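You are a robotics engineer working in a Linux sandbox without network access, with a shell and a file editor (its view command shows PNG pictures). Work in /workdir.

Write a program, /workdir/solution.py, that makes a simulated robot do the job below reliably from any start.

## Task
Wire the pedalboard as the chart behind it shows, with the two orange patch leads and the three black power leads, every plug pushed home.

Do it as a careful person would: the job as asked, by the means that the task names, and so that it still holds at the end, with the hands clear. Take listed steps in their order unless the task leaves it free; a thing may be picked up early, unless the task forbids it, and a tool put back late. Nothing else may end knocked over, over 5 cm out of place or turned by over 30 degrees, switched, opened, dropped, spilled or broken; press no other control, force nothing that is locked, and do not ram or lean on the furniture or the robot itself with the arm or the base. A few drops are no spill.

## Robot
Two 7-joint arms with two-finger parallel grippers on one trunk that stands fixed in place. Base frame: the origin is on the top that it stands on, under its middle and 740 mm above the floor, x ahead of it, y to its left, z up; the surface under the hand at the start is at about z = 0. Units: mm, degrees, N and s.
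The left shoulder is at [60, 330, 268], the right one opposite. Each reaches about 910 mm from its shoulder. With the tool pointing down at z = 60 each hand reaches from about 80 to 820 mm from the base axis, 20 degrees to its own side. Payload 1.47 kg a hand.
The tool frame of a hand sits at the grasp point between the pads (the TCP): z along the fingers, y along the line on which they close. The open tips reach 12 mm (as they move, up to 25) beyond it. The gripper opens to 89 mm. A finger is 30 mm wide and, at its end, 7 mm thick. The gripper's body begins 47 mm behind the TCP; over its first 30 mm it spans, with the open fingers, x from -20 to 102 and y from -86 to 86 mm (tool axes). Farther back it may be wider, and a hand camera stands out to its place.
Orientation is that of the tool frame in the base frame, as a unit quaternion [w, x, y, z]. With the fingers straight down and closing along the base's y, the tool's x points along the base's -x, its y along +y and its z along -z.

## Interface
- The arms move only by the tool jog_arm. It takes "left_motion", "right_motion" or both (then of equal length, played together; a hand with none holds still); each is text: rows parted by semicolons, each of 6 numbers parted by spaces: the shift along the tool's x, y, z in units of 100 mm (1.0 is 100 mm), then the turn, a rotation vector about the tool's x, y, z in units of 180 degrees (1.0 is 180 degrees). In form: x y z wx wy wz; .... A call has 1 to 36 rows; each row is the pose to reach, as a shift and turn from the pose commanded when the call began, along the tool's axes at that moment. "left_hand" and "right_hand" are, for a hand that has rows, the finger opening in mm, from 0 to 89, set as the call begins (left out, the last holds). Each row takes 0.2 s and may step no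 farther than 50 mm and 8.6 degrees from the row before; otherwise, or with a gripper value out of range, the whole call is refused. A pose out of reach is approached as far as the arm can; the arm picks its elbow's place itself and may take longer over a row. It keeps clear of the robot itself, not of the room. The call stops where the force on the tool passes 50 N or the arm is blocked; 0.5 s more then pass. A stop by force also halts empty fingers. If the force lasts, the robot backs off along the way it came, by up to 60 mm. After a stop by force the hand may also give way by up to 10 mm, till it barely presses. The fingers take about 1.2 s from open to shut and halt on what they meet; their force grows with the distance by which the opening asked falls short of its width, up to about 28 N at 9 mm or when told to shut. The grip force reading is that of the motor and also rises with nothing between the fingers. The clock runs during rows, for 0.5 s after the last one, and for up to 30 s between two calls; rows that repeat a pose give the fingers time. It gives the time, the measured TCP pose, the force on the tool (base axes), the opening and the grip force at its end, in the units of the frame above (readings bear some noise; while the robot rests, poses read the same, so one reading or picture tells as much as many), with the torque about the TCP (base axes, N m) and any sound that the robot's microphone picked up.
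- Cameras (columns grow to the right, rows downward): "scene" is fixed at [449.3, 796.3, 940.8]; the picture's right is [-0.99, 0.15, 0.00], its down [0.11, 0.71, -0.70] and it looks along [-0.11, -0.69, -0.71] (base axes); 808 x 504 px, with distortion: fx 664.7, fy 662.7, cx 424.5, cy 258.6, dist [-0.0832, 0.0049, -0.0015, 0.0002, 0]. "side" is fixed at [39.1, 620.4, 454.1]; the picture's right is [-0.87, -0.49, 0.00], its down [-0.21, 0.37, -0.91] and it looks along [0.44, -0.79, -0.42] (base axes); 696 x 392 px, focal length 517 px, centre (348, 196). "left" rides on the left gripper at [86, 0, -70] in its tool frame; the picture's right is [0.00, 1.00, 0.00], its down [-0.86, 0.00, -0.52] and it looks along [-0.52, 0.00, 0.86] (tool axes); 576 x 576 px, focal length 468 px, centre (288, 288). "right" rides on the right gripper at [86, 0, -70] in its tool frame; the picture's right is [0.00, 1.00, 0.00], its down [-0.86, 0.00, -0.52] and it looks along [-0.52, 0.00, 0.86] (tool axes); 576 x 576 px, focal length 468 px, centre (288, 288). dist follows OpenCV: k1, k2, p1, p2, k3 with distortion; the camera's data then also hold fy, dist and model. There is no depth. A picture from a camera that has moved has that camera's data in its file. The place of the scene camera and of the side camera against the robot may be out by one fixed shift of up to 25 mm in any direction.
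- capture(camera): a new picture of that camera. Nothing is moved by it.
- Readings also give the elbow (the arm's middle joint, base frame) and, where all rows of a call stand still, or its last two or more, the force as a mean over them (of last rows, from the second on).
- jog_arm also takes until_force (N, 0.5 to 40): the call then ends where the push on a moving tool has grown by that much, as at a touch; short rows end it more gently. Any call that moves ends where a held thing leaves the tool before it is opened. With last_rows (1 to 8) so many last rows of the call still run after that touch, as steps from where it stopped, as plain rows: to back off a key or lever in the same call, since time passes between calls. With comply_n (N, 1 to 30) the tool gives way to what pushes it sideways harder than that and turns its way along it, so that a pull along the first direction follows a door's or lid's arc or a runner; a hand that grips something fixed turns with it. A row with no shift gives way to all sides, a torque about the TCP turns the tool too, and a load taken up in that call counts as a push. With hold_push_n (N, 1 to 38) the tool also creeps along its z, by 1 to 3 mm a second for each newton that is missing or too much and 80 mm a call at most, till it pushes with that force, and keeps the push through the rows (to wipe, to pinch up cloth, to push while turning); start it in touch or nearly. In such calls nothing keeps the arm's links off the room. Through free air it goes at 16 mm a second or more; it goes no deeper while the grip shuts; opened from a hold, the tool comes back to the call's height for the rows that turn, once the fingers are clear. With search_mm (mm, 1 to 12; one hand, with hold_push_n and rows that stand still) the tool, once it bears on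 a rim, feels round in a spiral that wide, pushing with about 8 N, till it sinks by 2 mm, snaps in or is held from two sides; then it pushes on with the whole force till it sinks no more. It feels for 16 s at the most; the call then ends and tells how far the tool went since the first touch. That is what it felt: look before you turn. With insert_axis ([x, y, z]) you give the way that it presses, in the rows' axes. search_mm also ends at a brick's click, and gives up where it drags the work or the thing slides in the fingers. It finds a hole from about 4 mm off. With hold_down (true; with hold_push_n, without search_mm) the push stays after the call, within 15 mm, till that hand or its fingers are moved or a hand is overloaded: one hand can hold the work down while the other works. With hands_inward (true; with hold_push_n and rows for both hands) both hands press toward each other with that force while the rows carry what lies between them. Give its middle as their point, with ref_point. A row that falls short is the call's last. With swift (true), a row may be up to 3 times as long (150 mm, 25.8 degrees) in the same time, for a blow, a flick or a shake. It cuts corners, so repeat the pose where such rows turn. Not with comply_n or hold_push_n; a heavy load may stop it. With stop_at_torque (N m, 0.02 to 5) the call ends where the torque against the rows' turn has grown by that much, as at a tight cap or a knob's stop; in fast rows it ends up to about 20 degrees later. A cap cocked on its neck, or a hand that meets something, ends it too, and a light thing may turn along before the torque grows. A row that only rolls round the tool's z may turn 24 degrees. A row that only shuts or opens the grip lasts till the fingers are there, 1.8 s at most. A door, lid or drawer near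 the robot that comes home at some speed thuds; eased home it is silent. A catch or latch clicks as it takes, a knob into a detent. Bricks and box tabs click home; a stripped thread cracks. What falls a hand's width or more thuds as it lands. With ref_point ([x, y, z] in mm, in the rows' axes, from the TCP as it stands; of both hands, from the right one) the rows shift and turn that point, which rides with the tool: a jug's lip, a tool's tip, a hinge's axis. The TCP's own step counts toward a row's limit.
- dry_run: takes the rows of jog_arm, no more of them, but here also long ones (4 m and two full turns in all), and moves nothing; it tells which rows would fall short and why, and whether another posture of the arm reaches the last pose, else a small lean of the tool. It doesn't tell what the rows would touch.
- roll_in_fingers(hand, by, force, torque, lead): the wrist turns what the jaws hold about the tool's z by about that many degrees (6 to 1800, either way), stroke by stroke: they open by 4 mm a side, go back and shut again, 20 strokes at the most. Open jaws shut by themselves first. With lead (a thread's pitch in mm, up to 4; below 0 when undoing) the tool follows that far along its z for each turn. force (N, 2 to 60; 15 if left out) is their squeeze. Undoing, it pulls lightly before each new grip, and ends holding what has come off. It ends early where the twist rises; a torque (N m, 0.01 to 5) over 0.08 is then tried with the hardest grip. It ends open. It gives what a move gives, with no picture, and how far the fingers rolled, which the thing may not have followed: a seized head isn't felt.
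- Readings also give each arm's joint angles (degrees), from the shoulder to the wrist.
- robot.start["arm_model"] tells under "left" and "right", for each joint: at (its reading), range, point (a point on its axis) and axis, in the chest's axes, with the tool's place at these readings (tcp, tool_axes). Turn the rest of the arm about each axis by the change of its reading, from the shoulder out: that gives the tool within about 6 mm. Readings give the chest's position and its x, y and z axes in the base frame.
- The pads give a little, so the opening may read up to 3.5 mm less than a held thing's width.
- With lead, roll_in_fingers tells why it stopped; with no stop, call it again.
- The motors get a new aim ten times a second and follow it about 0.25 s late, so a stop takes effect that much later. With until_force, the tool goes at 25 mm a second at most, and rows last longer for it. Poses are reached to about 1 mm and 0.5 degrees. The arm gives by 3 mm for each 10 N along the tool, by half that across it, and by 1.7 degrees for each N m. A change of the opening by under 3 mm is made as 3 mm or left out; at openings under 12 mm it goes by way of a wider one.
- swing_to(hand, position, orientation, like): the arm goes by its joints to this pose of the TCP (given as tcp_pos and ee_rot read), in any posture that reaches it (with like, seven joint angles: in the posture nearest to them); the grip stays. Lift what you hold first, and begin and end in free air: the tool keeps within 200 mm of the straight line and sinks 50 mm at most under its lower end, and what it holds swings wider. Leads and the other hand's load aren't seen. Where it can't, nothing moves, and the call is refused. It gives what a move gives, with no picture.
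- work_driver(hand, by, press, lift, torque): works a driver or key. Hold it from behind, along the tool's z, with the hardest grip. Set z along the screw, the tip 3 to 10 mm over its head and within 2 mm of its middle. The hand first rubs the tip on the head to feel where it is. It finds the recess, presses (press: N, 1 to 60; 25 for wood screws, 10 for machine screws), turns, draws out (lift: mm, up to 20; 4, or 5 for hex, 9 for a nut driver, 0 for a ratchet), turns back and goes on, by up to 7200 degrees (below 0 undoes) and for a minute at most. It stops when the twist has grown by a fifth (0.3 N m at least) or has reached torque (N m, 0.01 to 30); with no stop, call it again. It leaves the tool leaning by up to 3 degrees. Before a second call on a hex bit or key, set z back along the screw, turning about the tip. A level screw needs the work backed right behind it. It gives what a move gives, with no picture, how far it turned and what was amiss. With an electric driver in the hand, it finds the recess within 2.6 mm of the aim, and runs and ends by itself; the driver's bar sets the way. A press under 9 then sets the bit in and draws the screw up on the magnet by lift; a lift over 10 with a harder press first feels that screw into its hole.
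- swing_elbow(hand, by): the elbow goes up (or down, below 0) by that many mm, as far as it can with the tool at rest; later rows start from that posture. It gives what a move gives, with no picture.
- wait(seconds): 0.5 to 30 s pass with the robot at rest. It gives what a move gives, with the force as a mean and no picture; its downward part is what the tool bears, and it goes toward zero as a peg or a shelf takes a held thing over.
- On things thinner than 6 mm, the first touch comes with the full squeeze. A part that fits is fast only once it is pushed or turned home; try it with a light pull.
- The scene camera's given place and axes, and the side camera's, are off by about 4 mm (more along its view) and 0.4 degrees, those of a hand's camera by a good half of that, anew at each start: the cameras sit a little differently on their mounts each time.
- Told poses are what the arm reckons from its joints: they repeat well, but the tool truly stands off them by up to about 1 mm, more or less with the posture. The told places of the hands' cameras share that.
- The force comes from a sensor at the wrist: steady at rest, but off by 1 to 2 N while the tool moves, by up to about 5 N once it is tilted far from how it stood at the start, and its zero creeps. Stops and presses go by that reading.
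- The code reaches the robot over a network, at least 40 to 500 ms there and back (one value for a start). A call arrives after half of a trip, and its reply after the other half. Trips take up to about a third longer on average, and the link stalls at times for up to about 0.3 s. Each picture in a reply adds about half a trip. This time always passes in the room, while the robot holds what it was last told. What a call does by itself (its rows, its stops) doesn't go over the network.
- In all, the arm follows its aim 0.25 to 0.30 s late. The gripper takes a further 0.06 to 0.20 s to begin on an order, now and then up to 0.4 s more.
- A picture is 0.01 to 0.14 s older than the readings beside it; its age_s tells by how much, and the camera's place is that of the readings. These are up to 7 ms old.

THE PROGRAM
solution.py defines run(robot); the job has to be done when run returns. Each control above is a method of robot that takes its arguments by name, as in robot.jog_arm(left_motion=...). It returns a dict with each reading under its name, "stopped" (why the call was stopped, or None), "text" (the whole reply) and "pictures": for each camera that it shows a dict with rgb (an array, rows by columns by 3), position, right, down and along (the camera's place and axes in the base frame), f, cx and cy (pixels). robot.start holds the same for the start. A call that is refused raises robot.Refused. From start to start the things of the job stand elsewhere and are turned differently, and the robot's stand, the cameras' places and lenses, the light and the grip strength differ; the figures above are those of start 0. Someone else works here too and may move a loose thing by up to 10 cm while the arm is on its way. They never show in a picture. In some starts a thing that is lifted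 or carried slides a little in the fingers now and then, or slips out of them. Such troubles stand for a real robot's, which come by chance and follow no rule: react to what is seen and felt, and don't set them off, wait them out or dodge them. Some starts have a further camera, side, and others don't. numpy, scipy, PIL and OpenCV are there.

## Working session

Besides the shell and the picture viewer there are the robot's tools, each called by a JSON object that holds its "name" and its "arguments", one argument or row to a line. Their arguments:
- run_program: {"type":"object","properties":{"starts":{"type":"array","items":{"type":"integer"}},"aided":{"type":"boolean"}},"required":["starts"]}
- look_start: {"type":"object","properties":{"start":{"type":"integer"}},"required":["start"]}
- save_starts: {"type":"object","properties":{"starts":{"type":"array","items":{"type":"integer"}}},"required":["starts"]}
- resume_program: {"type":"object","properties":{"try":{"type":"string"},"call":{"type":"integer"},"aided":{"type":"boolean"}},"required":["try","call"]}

Start 0 reads:
clock: 0.0
left_tcp_pos: [377.5, 106.4, 320.3]
left_ee_rot: [0.001, -0.003, 1.0, -0.001]
left_ft_force: [0.0, 0.0, 0.0]
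left_ft_torque: [0.0, 0.0, 0.0]
left_opening: 88.8
left_grip_force: 0.1
left_joint angles: [55.6, -18.7, -17.2, 119.8, -5.6, 78.0, -139.4]
left_elbow: [45.9, 376.8, 562.1]
right_tcp_pos: [401.4, -231.0, 288.2]
right_ee_rot: [0.0, 0.0, 1.0, 0.001]
right_ft_force: [0.0, 0.0, 0.0]
right_ft_torque: [0.0, 0.0, 0.0]
right_opening: 88.8
right_grip_force: 0.1
right_joint angles: [51.5, -28.1, -29.0, 130.0, -13.5, 75.4, -151.0]
right_elbow: [18.9, -421.8, 547.9]
chest position: [-0.1, 0.1, 267.9]
chest axes: [[1.0, 0.0004, 0.0], [-0.0004, 1.0, 0.0], [0.0, 0.0, 1.0]]
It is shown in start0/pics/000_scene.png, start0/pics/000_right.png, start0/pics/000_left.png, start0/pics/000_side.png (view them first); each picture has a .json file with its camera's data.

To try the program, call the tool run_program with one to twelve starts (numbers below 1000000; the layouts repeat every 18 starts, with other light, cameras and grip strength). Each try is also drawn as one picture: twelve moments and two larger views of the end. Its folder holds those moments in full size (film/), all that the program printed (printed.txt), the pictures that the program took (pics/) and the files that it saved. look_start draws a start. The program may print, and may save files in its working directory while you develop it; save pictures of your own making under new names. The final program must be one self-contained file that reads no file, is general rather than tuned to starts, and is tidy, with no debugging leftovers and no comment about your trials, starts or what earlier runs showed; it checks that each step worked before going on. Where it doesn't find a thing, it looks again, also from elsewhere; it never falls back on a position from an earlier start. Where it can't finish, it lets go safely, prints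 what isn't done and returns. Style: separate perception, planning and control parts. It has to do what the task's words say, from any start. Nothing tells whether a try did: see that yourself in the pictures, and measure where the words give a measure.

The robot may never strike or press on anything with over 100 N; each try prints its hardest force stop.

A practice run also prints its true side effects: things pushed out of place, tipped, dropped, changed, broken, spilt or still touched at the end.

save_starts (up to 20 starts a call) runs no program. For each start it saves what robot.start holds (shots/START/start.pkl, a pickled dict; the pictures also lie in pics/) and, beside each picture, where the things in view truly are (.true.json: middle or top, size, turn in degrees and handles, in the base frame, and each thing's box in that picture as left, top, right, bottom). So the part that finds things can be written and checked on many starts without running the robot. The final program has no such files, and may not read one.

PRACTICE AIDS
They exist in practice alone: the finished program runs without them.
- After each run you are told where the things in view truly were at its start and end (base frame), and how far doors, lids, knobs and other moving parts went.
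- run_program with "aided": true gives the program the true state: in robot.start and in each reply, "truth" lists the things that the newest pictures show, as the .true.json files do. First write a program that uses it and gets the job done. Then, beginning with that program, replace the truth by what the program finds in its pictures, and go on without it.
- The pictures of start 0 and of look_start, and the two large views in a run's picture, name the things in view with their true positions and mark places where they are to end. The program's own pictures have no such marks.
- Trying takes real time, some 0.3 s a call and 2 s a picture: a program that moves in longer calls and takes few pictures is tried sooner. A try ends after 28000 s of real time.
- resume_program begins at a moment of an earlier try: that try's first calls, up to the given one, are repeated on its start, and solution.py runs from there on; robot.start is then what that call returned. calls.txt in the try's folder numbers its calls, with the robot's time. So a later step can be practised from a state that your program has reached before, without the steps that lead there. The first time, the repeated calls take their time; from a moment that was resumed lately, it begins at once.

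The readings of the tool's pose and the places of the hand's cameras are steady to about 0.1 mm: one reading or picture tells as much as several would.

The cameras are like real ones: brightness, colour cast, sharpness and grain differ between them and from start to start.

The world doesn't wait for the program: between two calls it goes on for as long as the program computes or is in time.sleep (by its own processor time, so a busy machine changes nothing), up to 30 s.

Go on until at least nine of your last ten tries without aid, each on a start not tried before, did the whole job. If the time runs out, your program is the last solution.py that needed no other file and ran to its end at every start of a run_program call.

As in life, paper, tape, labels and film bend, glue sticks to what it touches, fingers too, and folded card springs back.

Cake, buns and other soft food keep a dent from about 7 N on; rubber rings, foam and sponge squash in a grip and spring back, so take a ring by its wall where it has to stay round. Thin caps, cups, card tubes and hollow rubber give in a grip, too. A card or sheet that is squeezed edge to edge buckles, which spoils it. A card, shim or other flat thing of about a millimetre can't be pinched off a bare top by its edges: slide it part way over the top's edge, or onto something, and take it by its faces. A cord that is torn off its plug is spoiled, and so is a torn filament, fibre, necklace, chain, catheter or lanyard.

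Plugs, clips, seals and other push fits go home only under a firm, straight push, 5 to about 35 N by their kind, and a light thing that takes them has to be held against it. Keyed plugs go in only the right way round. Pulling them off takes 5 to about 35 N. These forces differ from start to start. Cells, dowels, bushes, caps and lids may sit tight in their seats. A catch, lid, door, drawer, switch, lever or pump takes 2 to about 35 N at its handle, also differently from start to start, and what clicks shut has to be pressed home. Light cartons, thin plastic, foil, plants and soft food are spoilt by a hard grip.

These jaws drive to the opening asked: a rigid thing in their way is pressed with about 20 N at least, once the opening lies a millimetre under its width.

```bash
cd /workdir; ls -laR . | head -60; for f in start0/pics/*.json; do echo $f; cat $f; echo; done; nproc; free -g; python3 -V; pip list 2>/dev/null
```

```text
.:
total 16
drwxr-xr-x  4 agent agent 4096 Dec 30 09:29 .
drwxr-xr-x 22 root  root  4096 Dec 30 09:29 ..
drwxr-xr-x  2 agent agent 4096 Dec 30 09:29 pics
drwxr-xr-x  3 agent agent 4096 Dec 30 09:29 start0

./pics:
total 8
drwxr-xr-x 2 agent agent 4096 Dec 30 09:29 .
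drwxr-xr-x 4 agent agent 4096 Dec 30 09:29 ..

./start0:
total 12
drwxr-xr-x 3 agent agent 4096 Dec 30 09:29 .
drwxr-xr-x 4 agent agent 4096 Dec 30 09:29 ..
drwxr-xr-x 2 agent agent 4096 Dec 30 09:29 pics

./start0/pics:
total 1788
drwxr-xr-x 2 agent agent   4096 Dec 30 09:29 .
drwxr-xr-x 3 agent agent   4096 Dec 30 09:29 ..
-rw-r--r-- 1 agent agent    193 Jan  1  1970 000_left.json
-rw-r--r-- 1 agent agent 478819 Jan  1  1970 000_left.png
-rw-r--r-- 1 agent agent    193 Jan  1  1970 000_right.json
-rw-r--r-- 1 agent agent 481226 Jan  1  1970 000_right.png
-rw-r--r-- 1 agent agent    272 Jan  1  1970 000_scene.json
-rw-r--r-- 1 agent agent 475874 Jan  1  1970 000_scene.png
-rw-r--r-- 1 agent agent    195 Jan  1  1970 000_side.json
-rw-r--r-- 1 agent agent 361605 Jan  1  1970 000_side.png
start0/pics/000_left.json
{"position": [291.8, 104.9, 389.7], "right": [-0.0052, 1.0, -0.0014], "down": [0.8551, 0.0052, 0.5184], "along": [0.5184, 0.0015, -0.8551], "f": 467.6, "cx": 288.0, "cy": 288.0, "age_s": 0.029}
start0/pics/000_right.json
{"position": [316.9, -231.1, 359.4], "right": [0.0004, 1.0, 0.0021], "down": [0.8565, -0.0014, 0.5162], "along": [0.5162, 0.0016, -0.8565], "f": 467.6, "cx": 288.0, "cy": 288.0, "age_s": 0.028}
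start0/pics/000_scene.json
{"position": [449.3, 796.3, 940.8], "right": [-0.9882, 0.153, 0.0], "down": [0.1093, 0.7056, -0.7002], "along": [-0.1071, -0.6919, -0.714], "f": 664.7, "cx": 424.5, "cy": 258.6, "fy": 662.7, "dist": [-0.0832, 0.0049, -0.0015, 0.0002, 0], "model": "radial", "age_s": 0.027}
start0/pics/000_side.json
{"position": [39.1, 620.4, 454.1], "right": [-0.8712, -0.4908, 0.0], "down": [-0.2085, 0.3701, -0.9053], "along": [0.4443, -0.7887, -0.4248], "f": 517.4, "cx": 348.0, "cy": 196.0, "age_s": 0.042}
2
               total        used        free      shared  buff/cache   available
Mem:               3           0           3           0           0           3
Swap:              0           0           0
Python 3.13.15
```

View /workdir/start0/pics/000_scene.png

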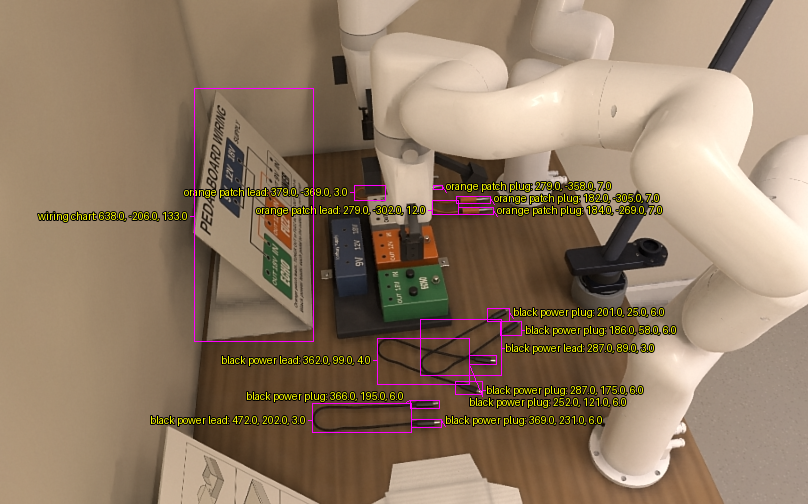

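View /workdir/start0/pics/000_right.png

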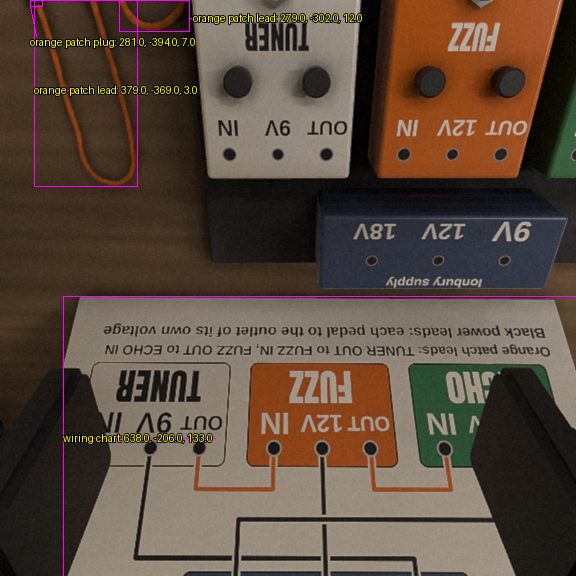

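View /workdir/start0/pics/000_left.png

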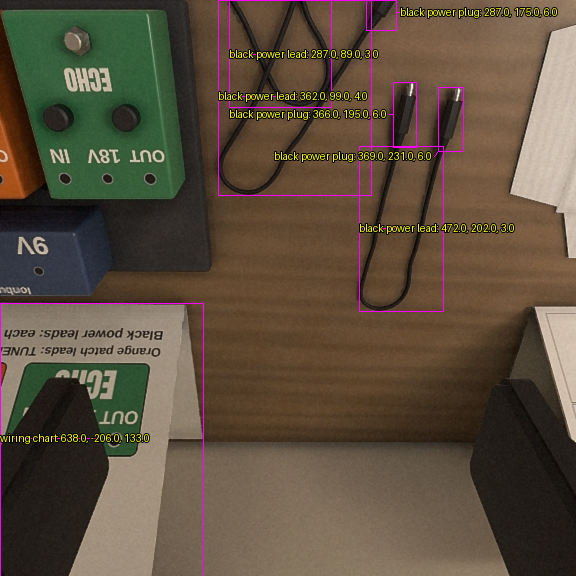

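View /workdir/start0/pics/000_side.png

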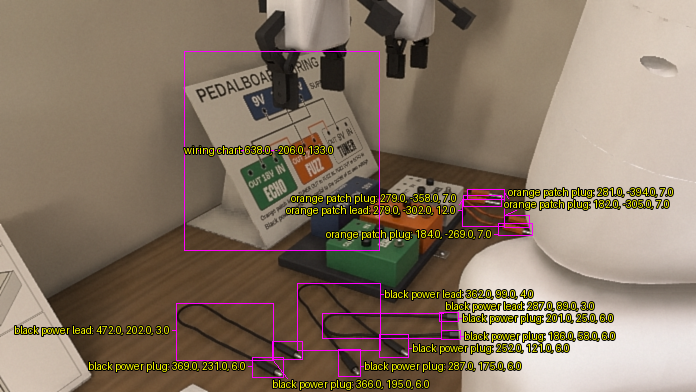

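{"name": "save_starts", "arguments": {
  "starts": [0,1,2,3,4,5,6,7,8,9,10,11,12,13,14,15,16,17]
}}

```text
shots/0: start.pkl, pics/000_scene.true.json, pics/000_right.true.json, pics/000_left.true.json, pics/000_side.true.json
shots/1: start.pkl, pics/000_scene.true.json, pics/000_right.true.json, pics/000_left.true.json, pics/000_side.true.json
shots/2: start.pkl, pics/000_scene.true.json, pics/000_right.true.json, pics/000_left.true.json, pics/000_side.true.json
shots/3: start.pkl, pics/000_scene.true.json, pics/000_right.true.json, pics/000_left.true.json, pics/000_side.true.json
shots/4: start.pkl, pics/000_scene.true.json, pics/000_right.true.json, pics/000_left.true.json, pics/000_side.true.json
shots/5: start.pkl, pics/000_scene.true.json, pics/000_right.true.json, pics/000_left.true.json, pics/000_side.true.json
shots/6: start.pkl, pics/000_scene.true.json, pics/000_right.true.json, pics/000_left.true.json, pics/000_side.true.json
shots/7: start.pkl, pics/000_scene.true.json, pics/000_right.true.json, pics/000_left.true.json, pics/000_side.true.json
shots/8: start.pkl, pics/000_scene.true.json, pics/000_right.true.json, pics/000_left.true.json, pics/000_side.true.json
shots/9: start.pkl, pics/000_scene.true.json, pics/000_right.true.json, pics/000_left.true.json, pics/000_side.true.json
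shots/10: start.pkl, pics/000_scene.true.json, pics/000_right.true.json, pics/000_left.true.json, pics/000_side.true.json
shots/11: start.pkl, pics/000_scene.true.json, pics/000_right.true.json, pics/000_left.true.json, pics/000_side.true.json
shots/12: start.pkl, pics/000_scene.true.json, pics/000_right.true.json, pics/000_left.true.json, pics/000_side.true.json
shots/13: start.pkl, pics/000_scene.true.json, pics/000_right.true.json, pics/000_left.true.json, pics/000_side.true.json
shots/14: start.pkl, pics/000_scene.true.json, pics/000_right.true.json, pics/000_left.true.json, pics/000_side.true.json
shots/15: start.pkl, pics/000_scene.true.json, pics/000_right.true.json, pics/000_left.true.json, pics/000_side.true.json
shots/16: start.pkl, pics/000_scene.true.json, pics/000_right.true.json, pics/000_left.true.json, pics/000_side.true.json
shots/17: start.pkl, pics/000_scene.true.json, pics/000_right.true.json, pics/000_left.true.json, pics/000_side.true.json
```

```bash
cd /workdir; mkdir -p tmp; python3 -c "
import pickle, numpy as np, cv2
ims=[]
for i in range(18):
    s=pickle.load(open(f'shots/{i}/start.pkl','rb'))
    im=s['pictures']['scene']['rgb'][:,:,::-1].copy()
    print(i, im.shape, list(s['pictures']), s['left_tcp_pos'], s['right_tcp_pos'], s['chest position'], s['pictures']['scene']['position'], s['pictures']['left']['rgb'].shape, s['pictures']['left']['f'])
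    im=cv2.resize(im,(660,412),interpolation=cv2.INTER_AREA)
    cv2.putText(im,str(i),(10,30),0,1,(0,255,255),2)
    ims.append(im)
for k in range(2):
    cv2.imwrite(f'tmp/scene{k}.png',np.vstack([np.hstack(ims[k*9+r*3:k*9+r*3+3]) for r in range(3)]))
"
```

```text
0 (504, 808, 3) ['scene', 'right', 'left', 'side'] [377.5, 106.4, 320.3] [401.4, -231.0, 288.2] [-0.1, 0.1, 267.9] [449.3 796.3 940.8] (576, 576, 3) 467.6
1 (504, 808, 3) ['scene', 'right', 'left', 'side'] [357.9, 158.9, 377.5] [358.1, -158.8, 328.7] [0.2, 0.1, 268.0] [-123.2  345.4  800.7] (576, 576, 3) 467.6
2 (504, 808, 3) ['scene', 'right', 'left', 'side'] [444.5, 128.9, 272.3] [337.0, -200.6, 346.3] [0.0, 0.1, 267.9] [ 434.8 1111.3 1309.6] (576, 576, 3) 467.6
3 (504, 808, 3) ['scene', 'right', 'left', 'side'] [424.5, 183.8, 289.4] [334.5, -202.7, 362.8] [0.0, 0.1, 267.9] [-36.7 370.6 833.1] (576, 576, 3) 467.6
4 (504, 808, 3) ['scene', 'right', 'left', 'side'] [361.3, 150.5, 369.3] [352.0, -171.6, 375.2] [0.0, -0.1, 268.1] [-33.5 305.3 869.8] (576, 576, 3) 467.6
5 (504, 808, 3) ['scene', 'right', 'left', 'side'] [390.0, 37.4, 333.0] [350.0, -303.0, 363.3] [-0.1, 0.0, 267.9] [  11.3 -241.2 1037.3] (576, 576, 3) 467.6
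6 (504, 808, 3) ['scene', 'right', 'left', 'side'] [359.8, 154.3, 315.7] [408.0, -218.7, 294.2] [0.0, -0.2, 268.0] [-54.5 397.9 853.5] (576, 576, 3) 467.6
7 (504, 808, 3) ['scene', 'right', 'left', 'side'] [430.2, 170.1, 279.6] [351.9, -172.0, 328.9] [0.1, 0.0, 268.0] [ 48.  327.5 875.5] (576, 576, 3) 467.6
8 (504, 808, 3) ['scene', 'right', 'left', 'side'] [435.6, 157.2, 269.0] [401.0, -231.3, 338.2] [0.2, 0.1, 268.1] [ -1.5 319.8 835.1] (576, 576, 3) 467.6
9 (504, 808, 3) ['scene', 'right', 'left', 'side'] [462.5, 12.2, 286.6] [457.5, -420.6, 367.2] [0.1, 0.1, 267.9] [313.8 817.7 939. ] (576, 576, 3) 467.6
10 (504, 808, 3) ['scene', 'right', 'left', 'side'] [446.9, 120.0, 270.0] [362.8, -147.5, 359.9] [0.2, 0.1, 268.0] [-83.1  -2.3 766.3] (576, 576, 3) 467.6
11 (504, 808, 3) ['scene', 'right', 'left', 'side'] [547.5, 36.4, 301.7] [351.2, -359.5, 356.0] [0.1, 0.0, 268.1] [399.9 561.3 662.2] (576, 576, 3) 467.6
12 (504, 808, 3) ['scene', 'right', 'left', 'side'] [379.4, 97.2, 343.0] [341.1, -192.7, 362.5] [-0.1, -0.1, 268.0] [582.  391.9 848.5] (576, 576, 3) 467.6
13 (504, 808, 3) ['scene', 'right', 'left', 'side'] [373.0, 119.1, 338.6] [424.0, -185.0, 272.3] [0.0, 0.0, 268.0] [480.  699.4 608.1] (576, 576, 3) 467.6
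14 (504, 808, 3) ['scene', 'right', 'left', 'side'] [370.7, 126.2, 310.6] [365.0, -143.5, 361.9] [0.0, 0.1, 267.9] [-83.6  -5.5 766.1] (576, 576, 3) 467.6
15 (504, 808, 3) ['scene', 'right', 'left', 'side'] [369.9, 128.1, 374.1] [361.7, -149.3, 330.3] [-0.1, -0.2, 267.9] [134.1 674.2 604. ] (576, 576, 3) 467.6
16 (504, 808, 3) ['scene', 'right', 'left', 'side'] [426.0, 181.1, 289.5] [417.0, -201.7, 293.0] [-0.0, 0.1, 268.1] [-64.6 390.2 820.2] (576, 576, 3) 467.6
17 (504, 808, 3) ['scene', 'right', 'left', 'side'] [316.0, 52.1, 372.8] [394.9, -241.3, 283.0] [-0.1, 0.2, 268.0] [-88.   -5.7 762.5] (576, 576, 3) 467.6
```

View /workdir/tmp/scene0.png

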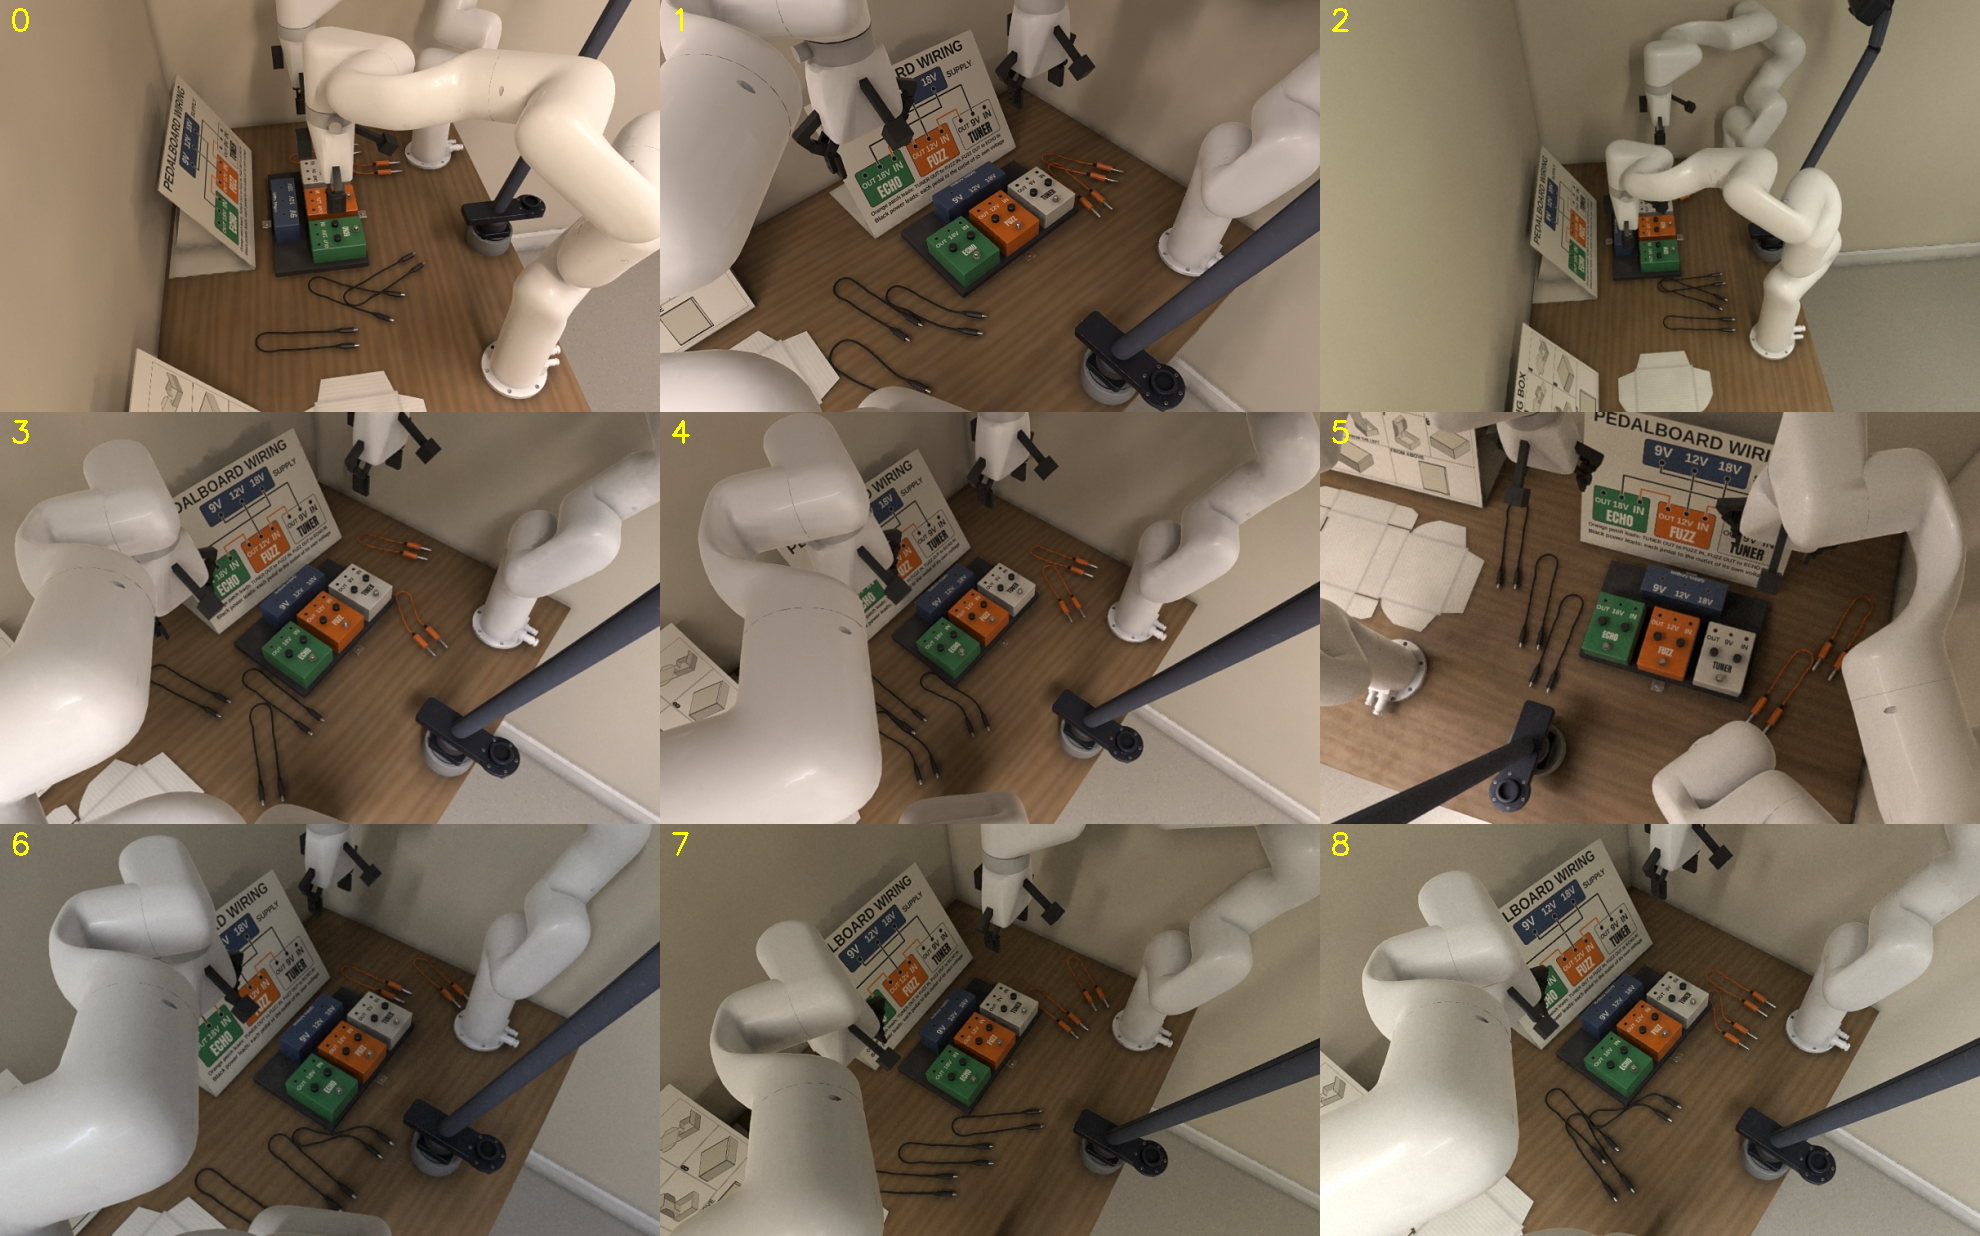

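View /workdir/tmp/scene1.png

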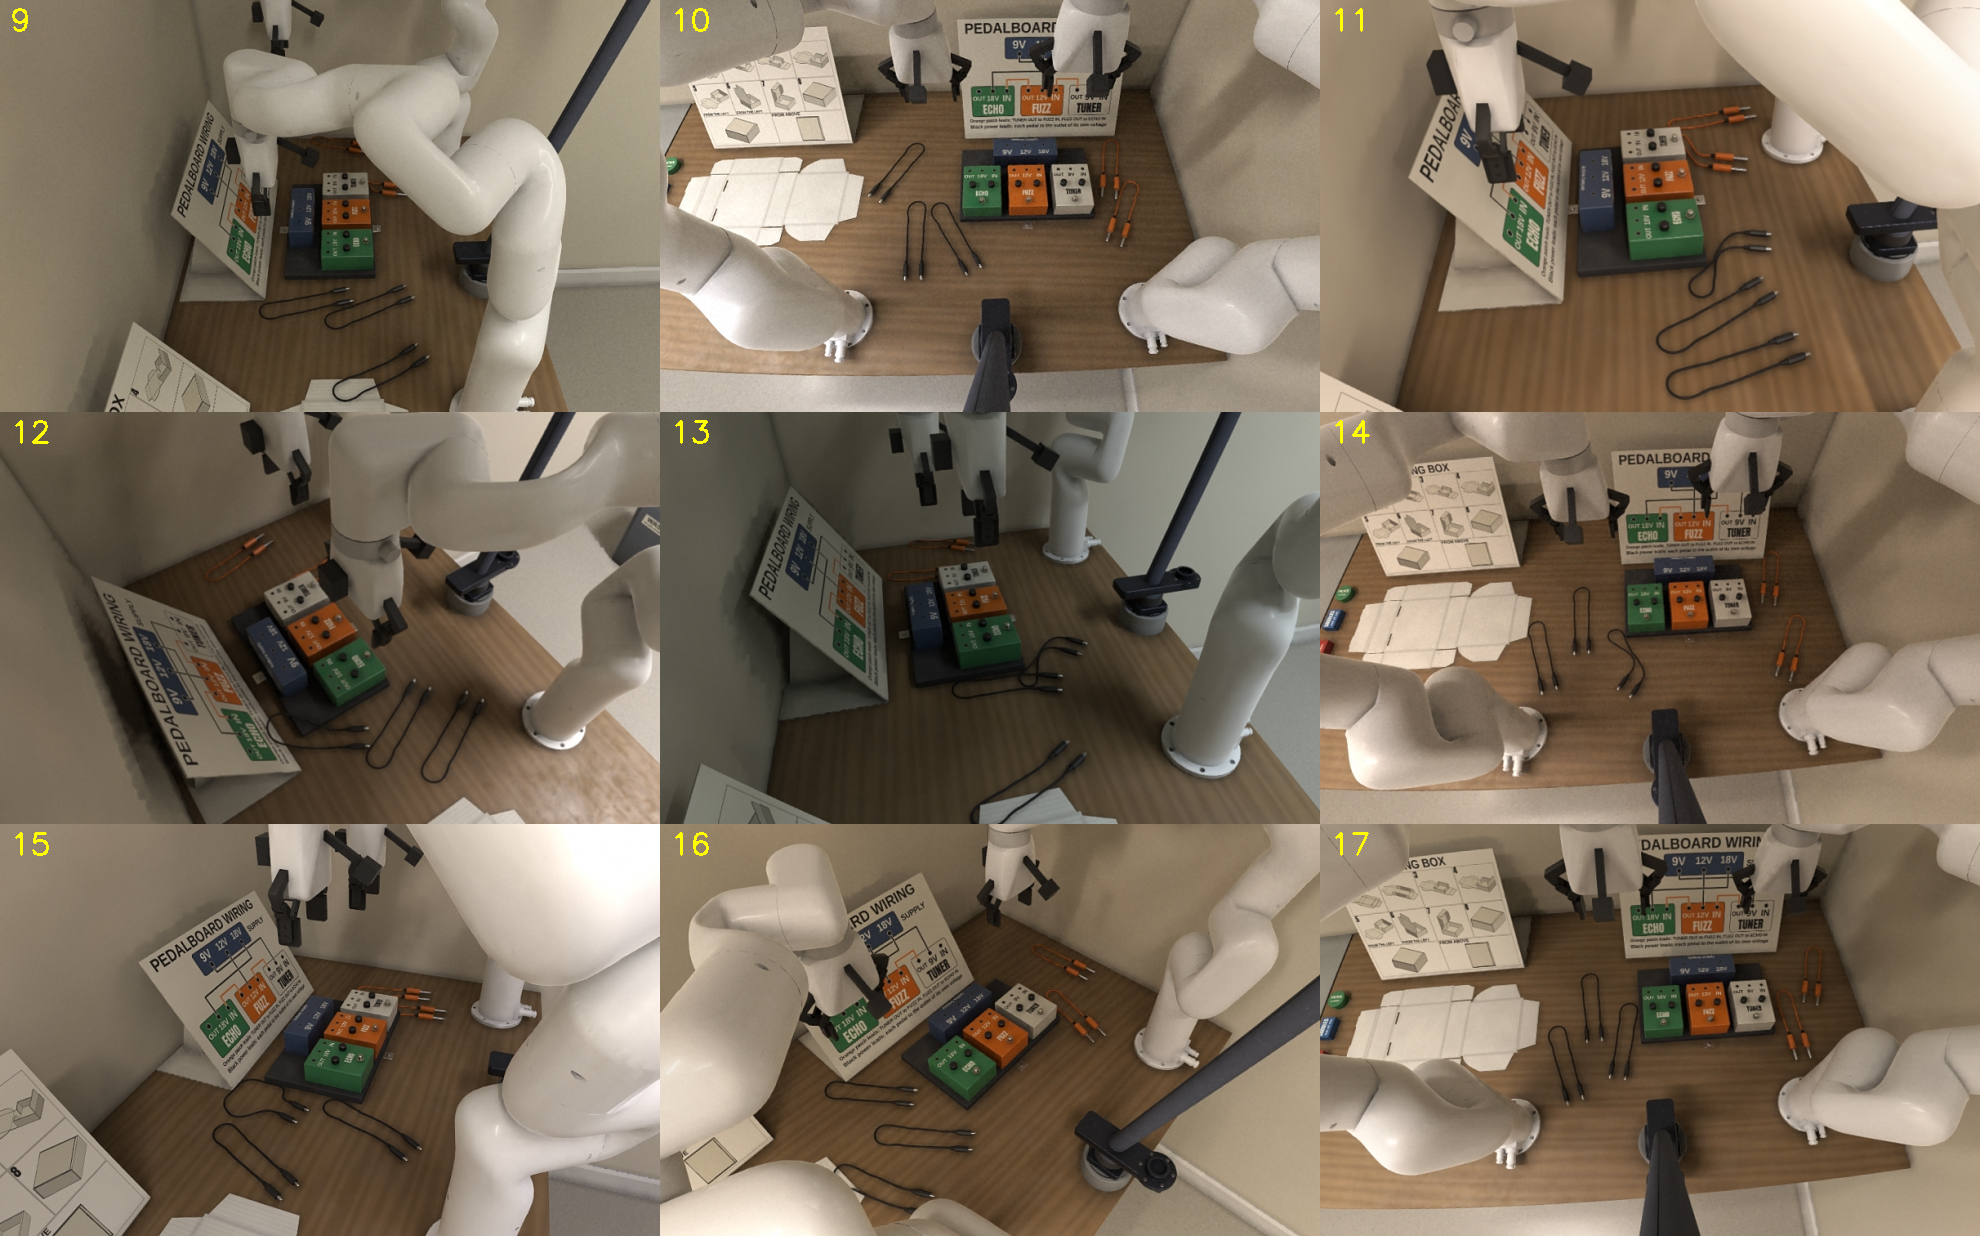

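```bash
cd /workdir; python3 -c "
import pickle, numpy as np, cv2, json
ims=[]
for i in range(18):
    s=pickle.load(open(f'shots/{i}/start.pkl','rb'))
    im=s['pictures']['right']['rgb'][::-1,::-1,::-1].copy()
    im=cv2.resize(im,(330,330),interpolation=cv2.INTER_AREA)
    cv2.putText(im,str(i),(10,30),0,1,(0,255,255),2)
    ims.append(im)
    seen={}
    for c in ['scene','left','right','side']:
        for t in json.load(open(f'shots/{i}/pics/000_{c}.true.json'))['things']:
            seen[(t['name'],tuple(t['centre']))]=t
    print(i, ' | '.join(f\"{k[0].split()[0][:2]} {k[1][0]:.0f},{k[1][1]:.0f},{k[1][2]:.0f} y{t['yaw']:.0f} t{t['tilt']}\" for k,t in seen.items() if 'lead' not in k[0]))
cv2.imwrite(f'tmp/r.png',np.vstack([np.hstack(ims[r*6:r*6+6]) for r in range(3)]))
"
```

```text
0 or 184,-269,7 y-93 t90 | or 182,-305,7 y-93 t90 | or 279,-358,7 y-86 t90 | or 281,-394,7 y-86 t90 | bl 186,58,6 y-62 t90 | bl 201,25,6 y-67 t90 | bl 287,175,6 y-122 t90 | bl 252,121,6 y-106 t88 | bl 369,231,6 y-96 t90 | bl 366,195,6 y-96 t90 | wi 638,-206,133 y-90 t0
1 or 282,-270,7 y-100 t90 | or 278,-306,7 y-98 t90 | or 322,-362,7 y-61 t88 | or 333,-398,7 y-65 t90 | bl 226,121,6 y-53 t90 | bl 248,93,6 y-53 t90 | bl 307,219,6 y-76 t90 | bl 316,184,6 y-76 t90 | bl 192,284,6 y-68 t90 | bl 205,251,6 y-68 t90 | wi 631,-78,133 y-88 t0
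2 or 237,-267,7 y-64 t90 | or 253,-299,7 y-64 t90 | or 427,-365,7 y-116 t90 | or 411,-397,7 y-116 t90 | bl 183,125,6 y-86 t90 | bl 185,89,6 y-86 t90 | bl 204,206,6 y-123 t90 | bl 184,175,6 y-123 t90 | bl 180,289,6 y-98 t90 | bl 175,253,6 y-98 t90 | wi 648,-60,133 y-89 t0Traceback (most recent call last):
  File "<string>", line 14, in <module>
    print(i, ' | '.join(f"{k[0].split()[0][:2]} {k[1][0]:.0f},{k[1][1]:.0f},{k[1][2]:.0f} y{t['yaw']:.0f} t{t['tilt']}" for k,t in seen.items() if 'lead' not in k[0]))
             ~~~~~~~~~~^^^^^^^^^^^^^^^^^^^^^^^^^^^^^^^^^^^^^^^^^^^^^^^^^^^^^^^^^^^^^^^^^^^^^^^^^^^^^^^^^^^^^^^^^^^^^^^^^^^^^^^^^^^^^^^^^^^^^^^^^^^^^^^^^^^^^^^^^^^^^^^
  File "<string>", line 14, in <genexpr>
    print(i, ' | '.join(f"{k[0].split()[0][:2]} {k[1][0]:.0f},{k[1][1]:.0f},{k[1][2]:.0f} y{t['yaw']:.0f} t{t['tilt']}" for k,t in seen.items() if 'lead' not in k[0]))
                                                                                            ~^^^^^^^
KeyError: 'yaw'
```

View /workdir/tmp/r.png

```text
The path /workdir/tmp/r.png does not exist. Please provide a valid path.
```

```bash
cd /workdir; python3 -c "
import pickle, numpy as np, cv2, json
ims=[]
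for i in range(18):
    s=pickle.load(open(f'shots/{i}/start.pkl','rb'))
    im=s['pictures']['right']['rgb'][::-1,::-1,::-1].copy()
    im=cv2.resize(im,(330,330),interpolation=cv2.INTER_AREA)
    cv2.putText(im,str(i),(10,30),0,1,(0,255,255),2)
    ims.append(im)
    seen={}
    for c in ['scene','left','right','side']:
        for t in json.load(open(f'shots/{i}/pics/000_{c}.true.json'))['things']:
            seen[(t['name'],tuple(t['centre']))]=t
    print(i, '|'.join(f\"{k[0].split()[0][:2]} {k[1][0]:.0f},{k[1][1]:.0f},{k[1][2]:.0f} y{t.get('yaw',0):.0f}\"+(f\" t{t.get('tilt')}\" if t.get('tilt') not in (90,0) else '') if 'yaw' in t else str(t) for k,t in seen.items() if 'lead' not in k[0]))
cv2.imwrite(f'tmp/r.png',np.vstack([np.hstack(ims[r*6:r*6+6]) for r in range(3)]))
"
```

```text
0 or 184,-269,7 y-93|or 182,-305,7 y-93|or 279,-358,7 y-86|or 281,-394,7 y-86|bl 186,58,6 y-62|bl 201,25,6 y-67|bl 287,175,6 y-122|bl 252,121,6 y-106 t88|bl 369,231,6 y-96|bl 366,195,6 y-96|wi 638,-206,133 y-90
1 or 282,-270,7 y-100|or 278,-306,7 y-98|or 322,-362,7 y-61 t88|or 333,-398,7 y-65|bl 226,121,6 y-53|bl 248,93,6 y-53|bl 307,219,6 y-76|bl 316,184,6 y-76|bl 192,284,6 y-68|bl 205,251,6 y-68|wi 631,-78,133 y-88
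2 or 237,-267,7 y-64|or 253,-299,7 y-64|or 427,-365,7 y-116|or 411,-397,7 y-116|bl 183,125,6 y-86|bl 185,89,6 y-86|bl 204,206,6 y-123|bl 184,175,6 y-123|bl 180,289,6 y-98|bl 175,253,6 y-98|wi 648,-60,133 y-89
3 or 169,-177,7 y-106|or 160,-212,7 y-106|or 337,-394,7 y-73|or 348,-428,7 y-73|bl 249,136,6 y-90|bl 249,100,6 y-90|bl 419,226,6 y-80|bl 425,191,6 y-80|bl 224,280,6 y-129|bl 202,252,6 y-129|{'name': 'white shipping box lid flap', 'centre': [370.0, 367.0, 2.0], 'handles': [[370.0, 352.0, 2.0]], 'moves': 'turns', 'axis': [-1.0, 0.0, 0.0], 'pivot': [370.0, 389.0, 2.0], 'now': 0.0, 'shut_open': [90.0, 0.0], 'box': [165, 348, 282, 392]}
4 or 210,-249,7 y-121|or 192,-280,7 y-121|or 249,-382,7 y-79|or 256,-417,7 y-79|bl 201,135,6 y-120|bl 183,104,6 y-120|bl 306,221,6 y-89|bl 307,185,6 y-89|bl 219,278,6 y-119|bl 202,247,6 y-119|wi 640,-55,133 y-89
5 or 185,-373,7 y-111|or 172,-406,7 y-111|or 325,-473,7 y-108|or 314,-507,7 y-108|bl 129,56,6 y-91|bl 128,20,6 y-91|bl 198,107,6 y-81|bl 204,71,6 y-81|bl 302,198,6 y-76|bl 311,163,6 y-76|wi 523,-147,133 y-90
6 or 285,-294,7 y-89|or 286,-330,7 y-89|or 163,-374,7 y-112|or 149,-407,7 y-112|bl 102,70,6 y-97|bl 98,34,6 y-97|bl 102,199,6 y-96|bl 98,164,6 y-96|bl 165,310,6 y-87|bl 167,274,6 y-87|wi 539,-49,133 y-89
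7 or 209,-235,7 y-106|or 199,-270,7 y-106|or 202,-347,7 y-128|or 179,-375,7 y-128|bl 151,31,6 y-54|bl 172,2,6 y-54|bl 205,159,6 y-59|bl 223,128,6 y-59|bl 232,253,6 y-59|bl 252,223,6 y-59|{'name': 'white shipping box lid flap', 'centre': [371.0, 368.0, 2.0], 'handles': [[371.0, 353.0, 2.0]], 'moves': 'turns', 'axis': [-1.0, 0.0, 0.0], 'pivot': [371.0, 390.0, 2.0], 'now': 0.0, 'shut_open': [90.0, 0.0], 'box': [245, 356, 333, 386]}
8 or 192,-193,7 y-93|or 190,-229,7 y-93|or 203,-301,7 y-95|or 200,-337,7 y-95|bl 218,55,6 y-88|bl 219,19,6 y-88|bl 271,201,6 y-101|bl 266,166,6 y-99|bl 205,241,6 y-105|bl 189,208,6 y-105|{'name': 'white shipping box lid flap', 'centre': [370.0, 367.0, 2.0], 'handles': [[370.0, 352.0, 2.0]], 'moves': 'turns', 'axis': [-1.0, 0.0, 0.0], 'pivot': [370.0, 389.0, 2.0], 'now': 0.0, 'shut_open': [90.0, 0.0], 'box': [191, 388, 211, 392]}
9 or 177,-311,7 y-102|or 170,-346,7 y-102|or 264,-508,7 y-112|or 251,-541,7 y-112|bl 315,56,6 y-78|bl 323,21,6 y-78|bl 179,53,6 y-66|bl 194,20,6 y-66|bl 164,210,6 y-57|bl 184,180,6 y-57|wi 586,-166,133 y-90
10 or 387,-281,7 y-102|or 379,-316,7 y-102|or 261,-281,7 y-115|or 246,-313,7 y-115|bl 174,75,6 y-61|bl 191,43,6 y-61|bl 168,205,6 y-88|bl 169,170,6 y-88|bl 387,309,6 y-120|bl 369,278,6 y-120|wi 647,-131,133 y-90
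11 or 211,-261,7 y-107|or 200,-296,7 y-107|or 148,-434,7 y-82|or 153,-470,7 y-82|bl 200,-43,6 y-104|bl 192,-78,6 y-104|bl 210,63,6 y-63|bl 227,31,6 y-63|bl 195,172,6 y-77|bl 203,137,6 y-77|wi 616,-177,133 y-91
12 or 172,-262,7 y-75|or 181,-296,7 y-75|or 339,-410,7 y-77|or 347,-445,7 y-77|bl 420,158,6 y-121|bl 401,127,6 y-120|bl 245,145,6 y-65|bl 260,112,6 y-65|bl 172,226,6 y-66|bl 186,193,6 y-66|wi 638,-65,133 y-88
13 or 384,-278,7 y-98|or 379,-314,7 y-99|or 334,-411,7 y-121|or 316,-441,7 y-121|bl 189,61,6 y-129|bl 166,33,6 y-129|bl 262,150,6 y-111|bl 249,116,6 y-110 t89|bl 269,310,6 y-58|bl 288,279,6 y-58|wi 648,-102,133 y-90
14 or 405,-298,7 y-107|or 394,-333,7 y-107|or 193,-296,7 y-117|or 176,-328,7 y-117|bl 171,92,6 y-126|bl 150,64,6 y-126|bl 273,215,6 y-87|bl 275,179,6 y-87|bl 173,292,6 y-73|bl 183,258,6 y-73|wi 625,-117,133 y-91
15 or 218,-255,7 y-87|or 220,-291,7 y-87|or 270,-335,7 y-85|or 273,-371,7 y-86|bl 411,166,6 y-104|bl 403,131,6 y-104|bl 198,181,6 y-121|bl 179,151,6 y-121|bl 367,320,6 y-115|bl 351,287,6 y-115|wi 640,-82,133 y-91
16 or 225,-248,7 y-106|or 215,-283,7 y-106|or 356,-405,7 y-90|or 356,-441,7 y-90|bl 405,161,6 y-56|bl 425,132,6 y-56|bl 238,156,6 y-55|bl 259,127,6 y-55|bl 214,300,6 y-63|bl 230,268,6 y-63|wi 642,-1,133 y-90
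17 or 205,-332,7 y-88|or 206,-368,7 y-88|or 359,-402,7 y-109|or 347,-436,7 y-109|bl 180,107,6 y-101|bl 173,72,6 y-101|bl 275,167,6 y-85|bl 278,131,6 y-85|bl 124,213,6 y-73|bl 134,179,6 y-73|wi 593,-147,133 y-91
```

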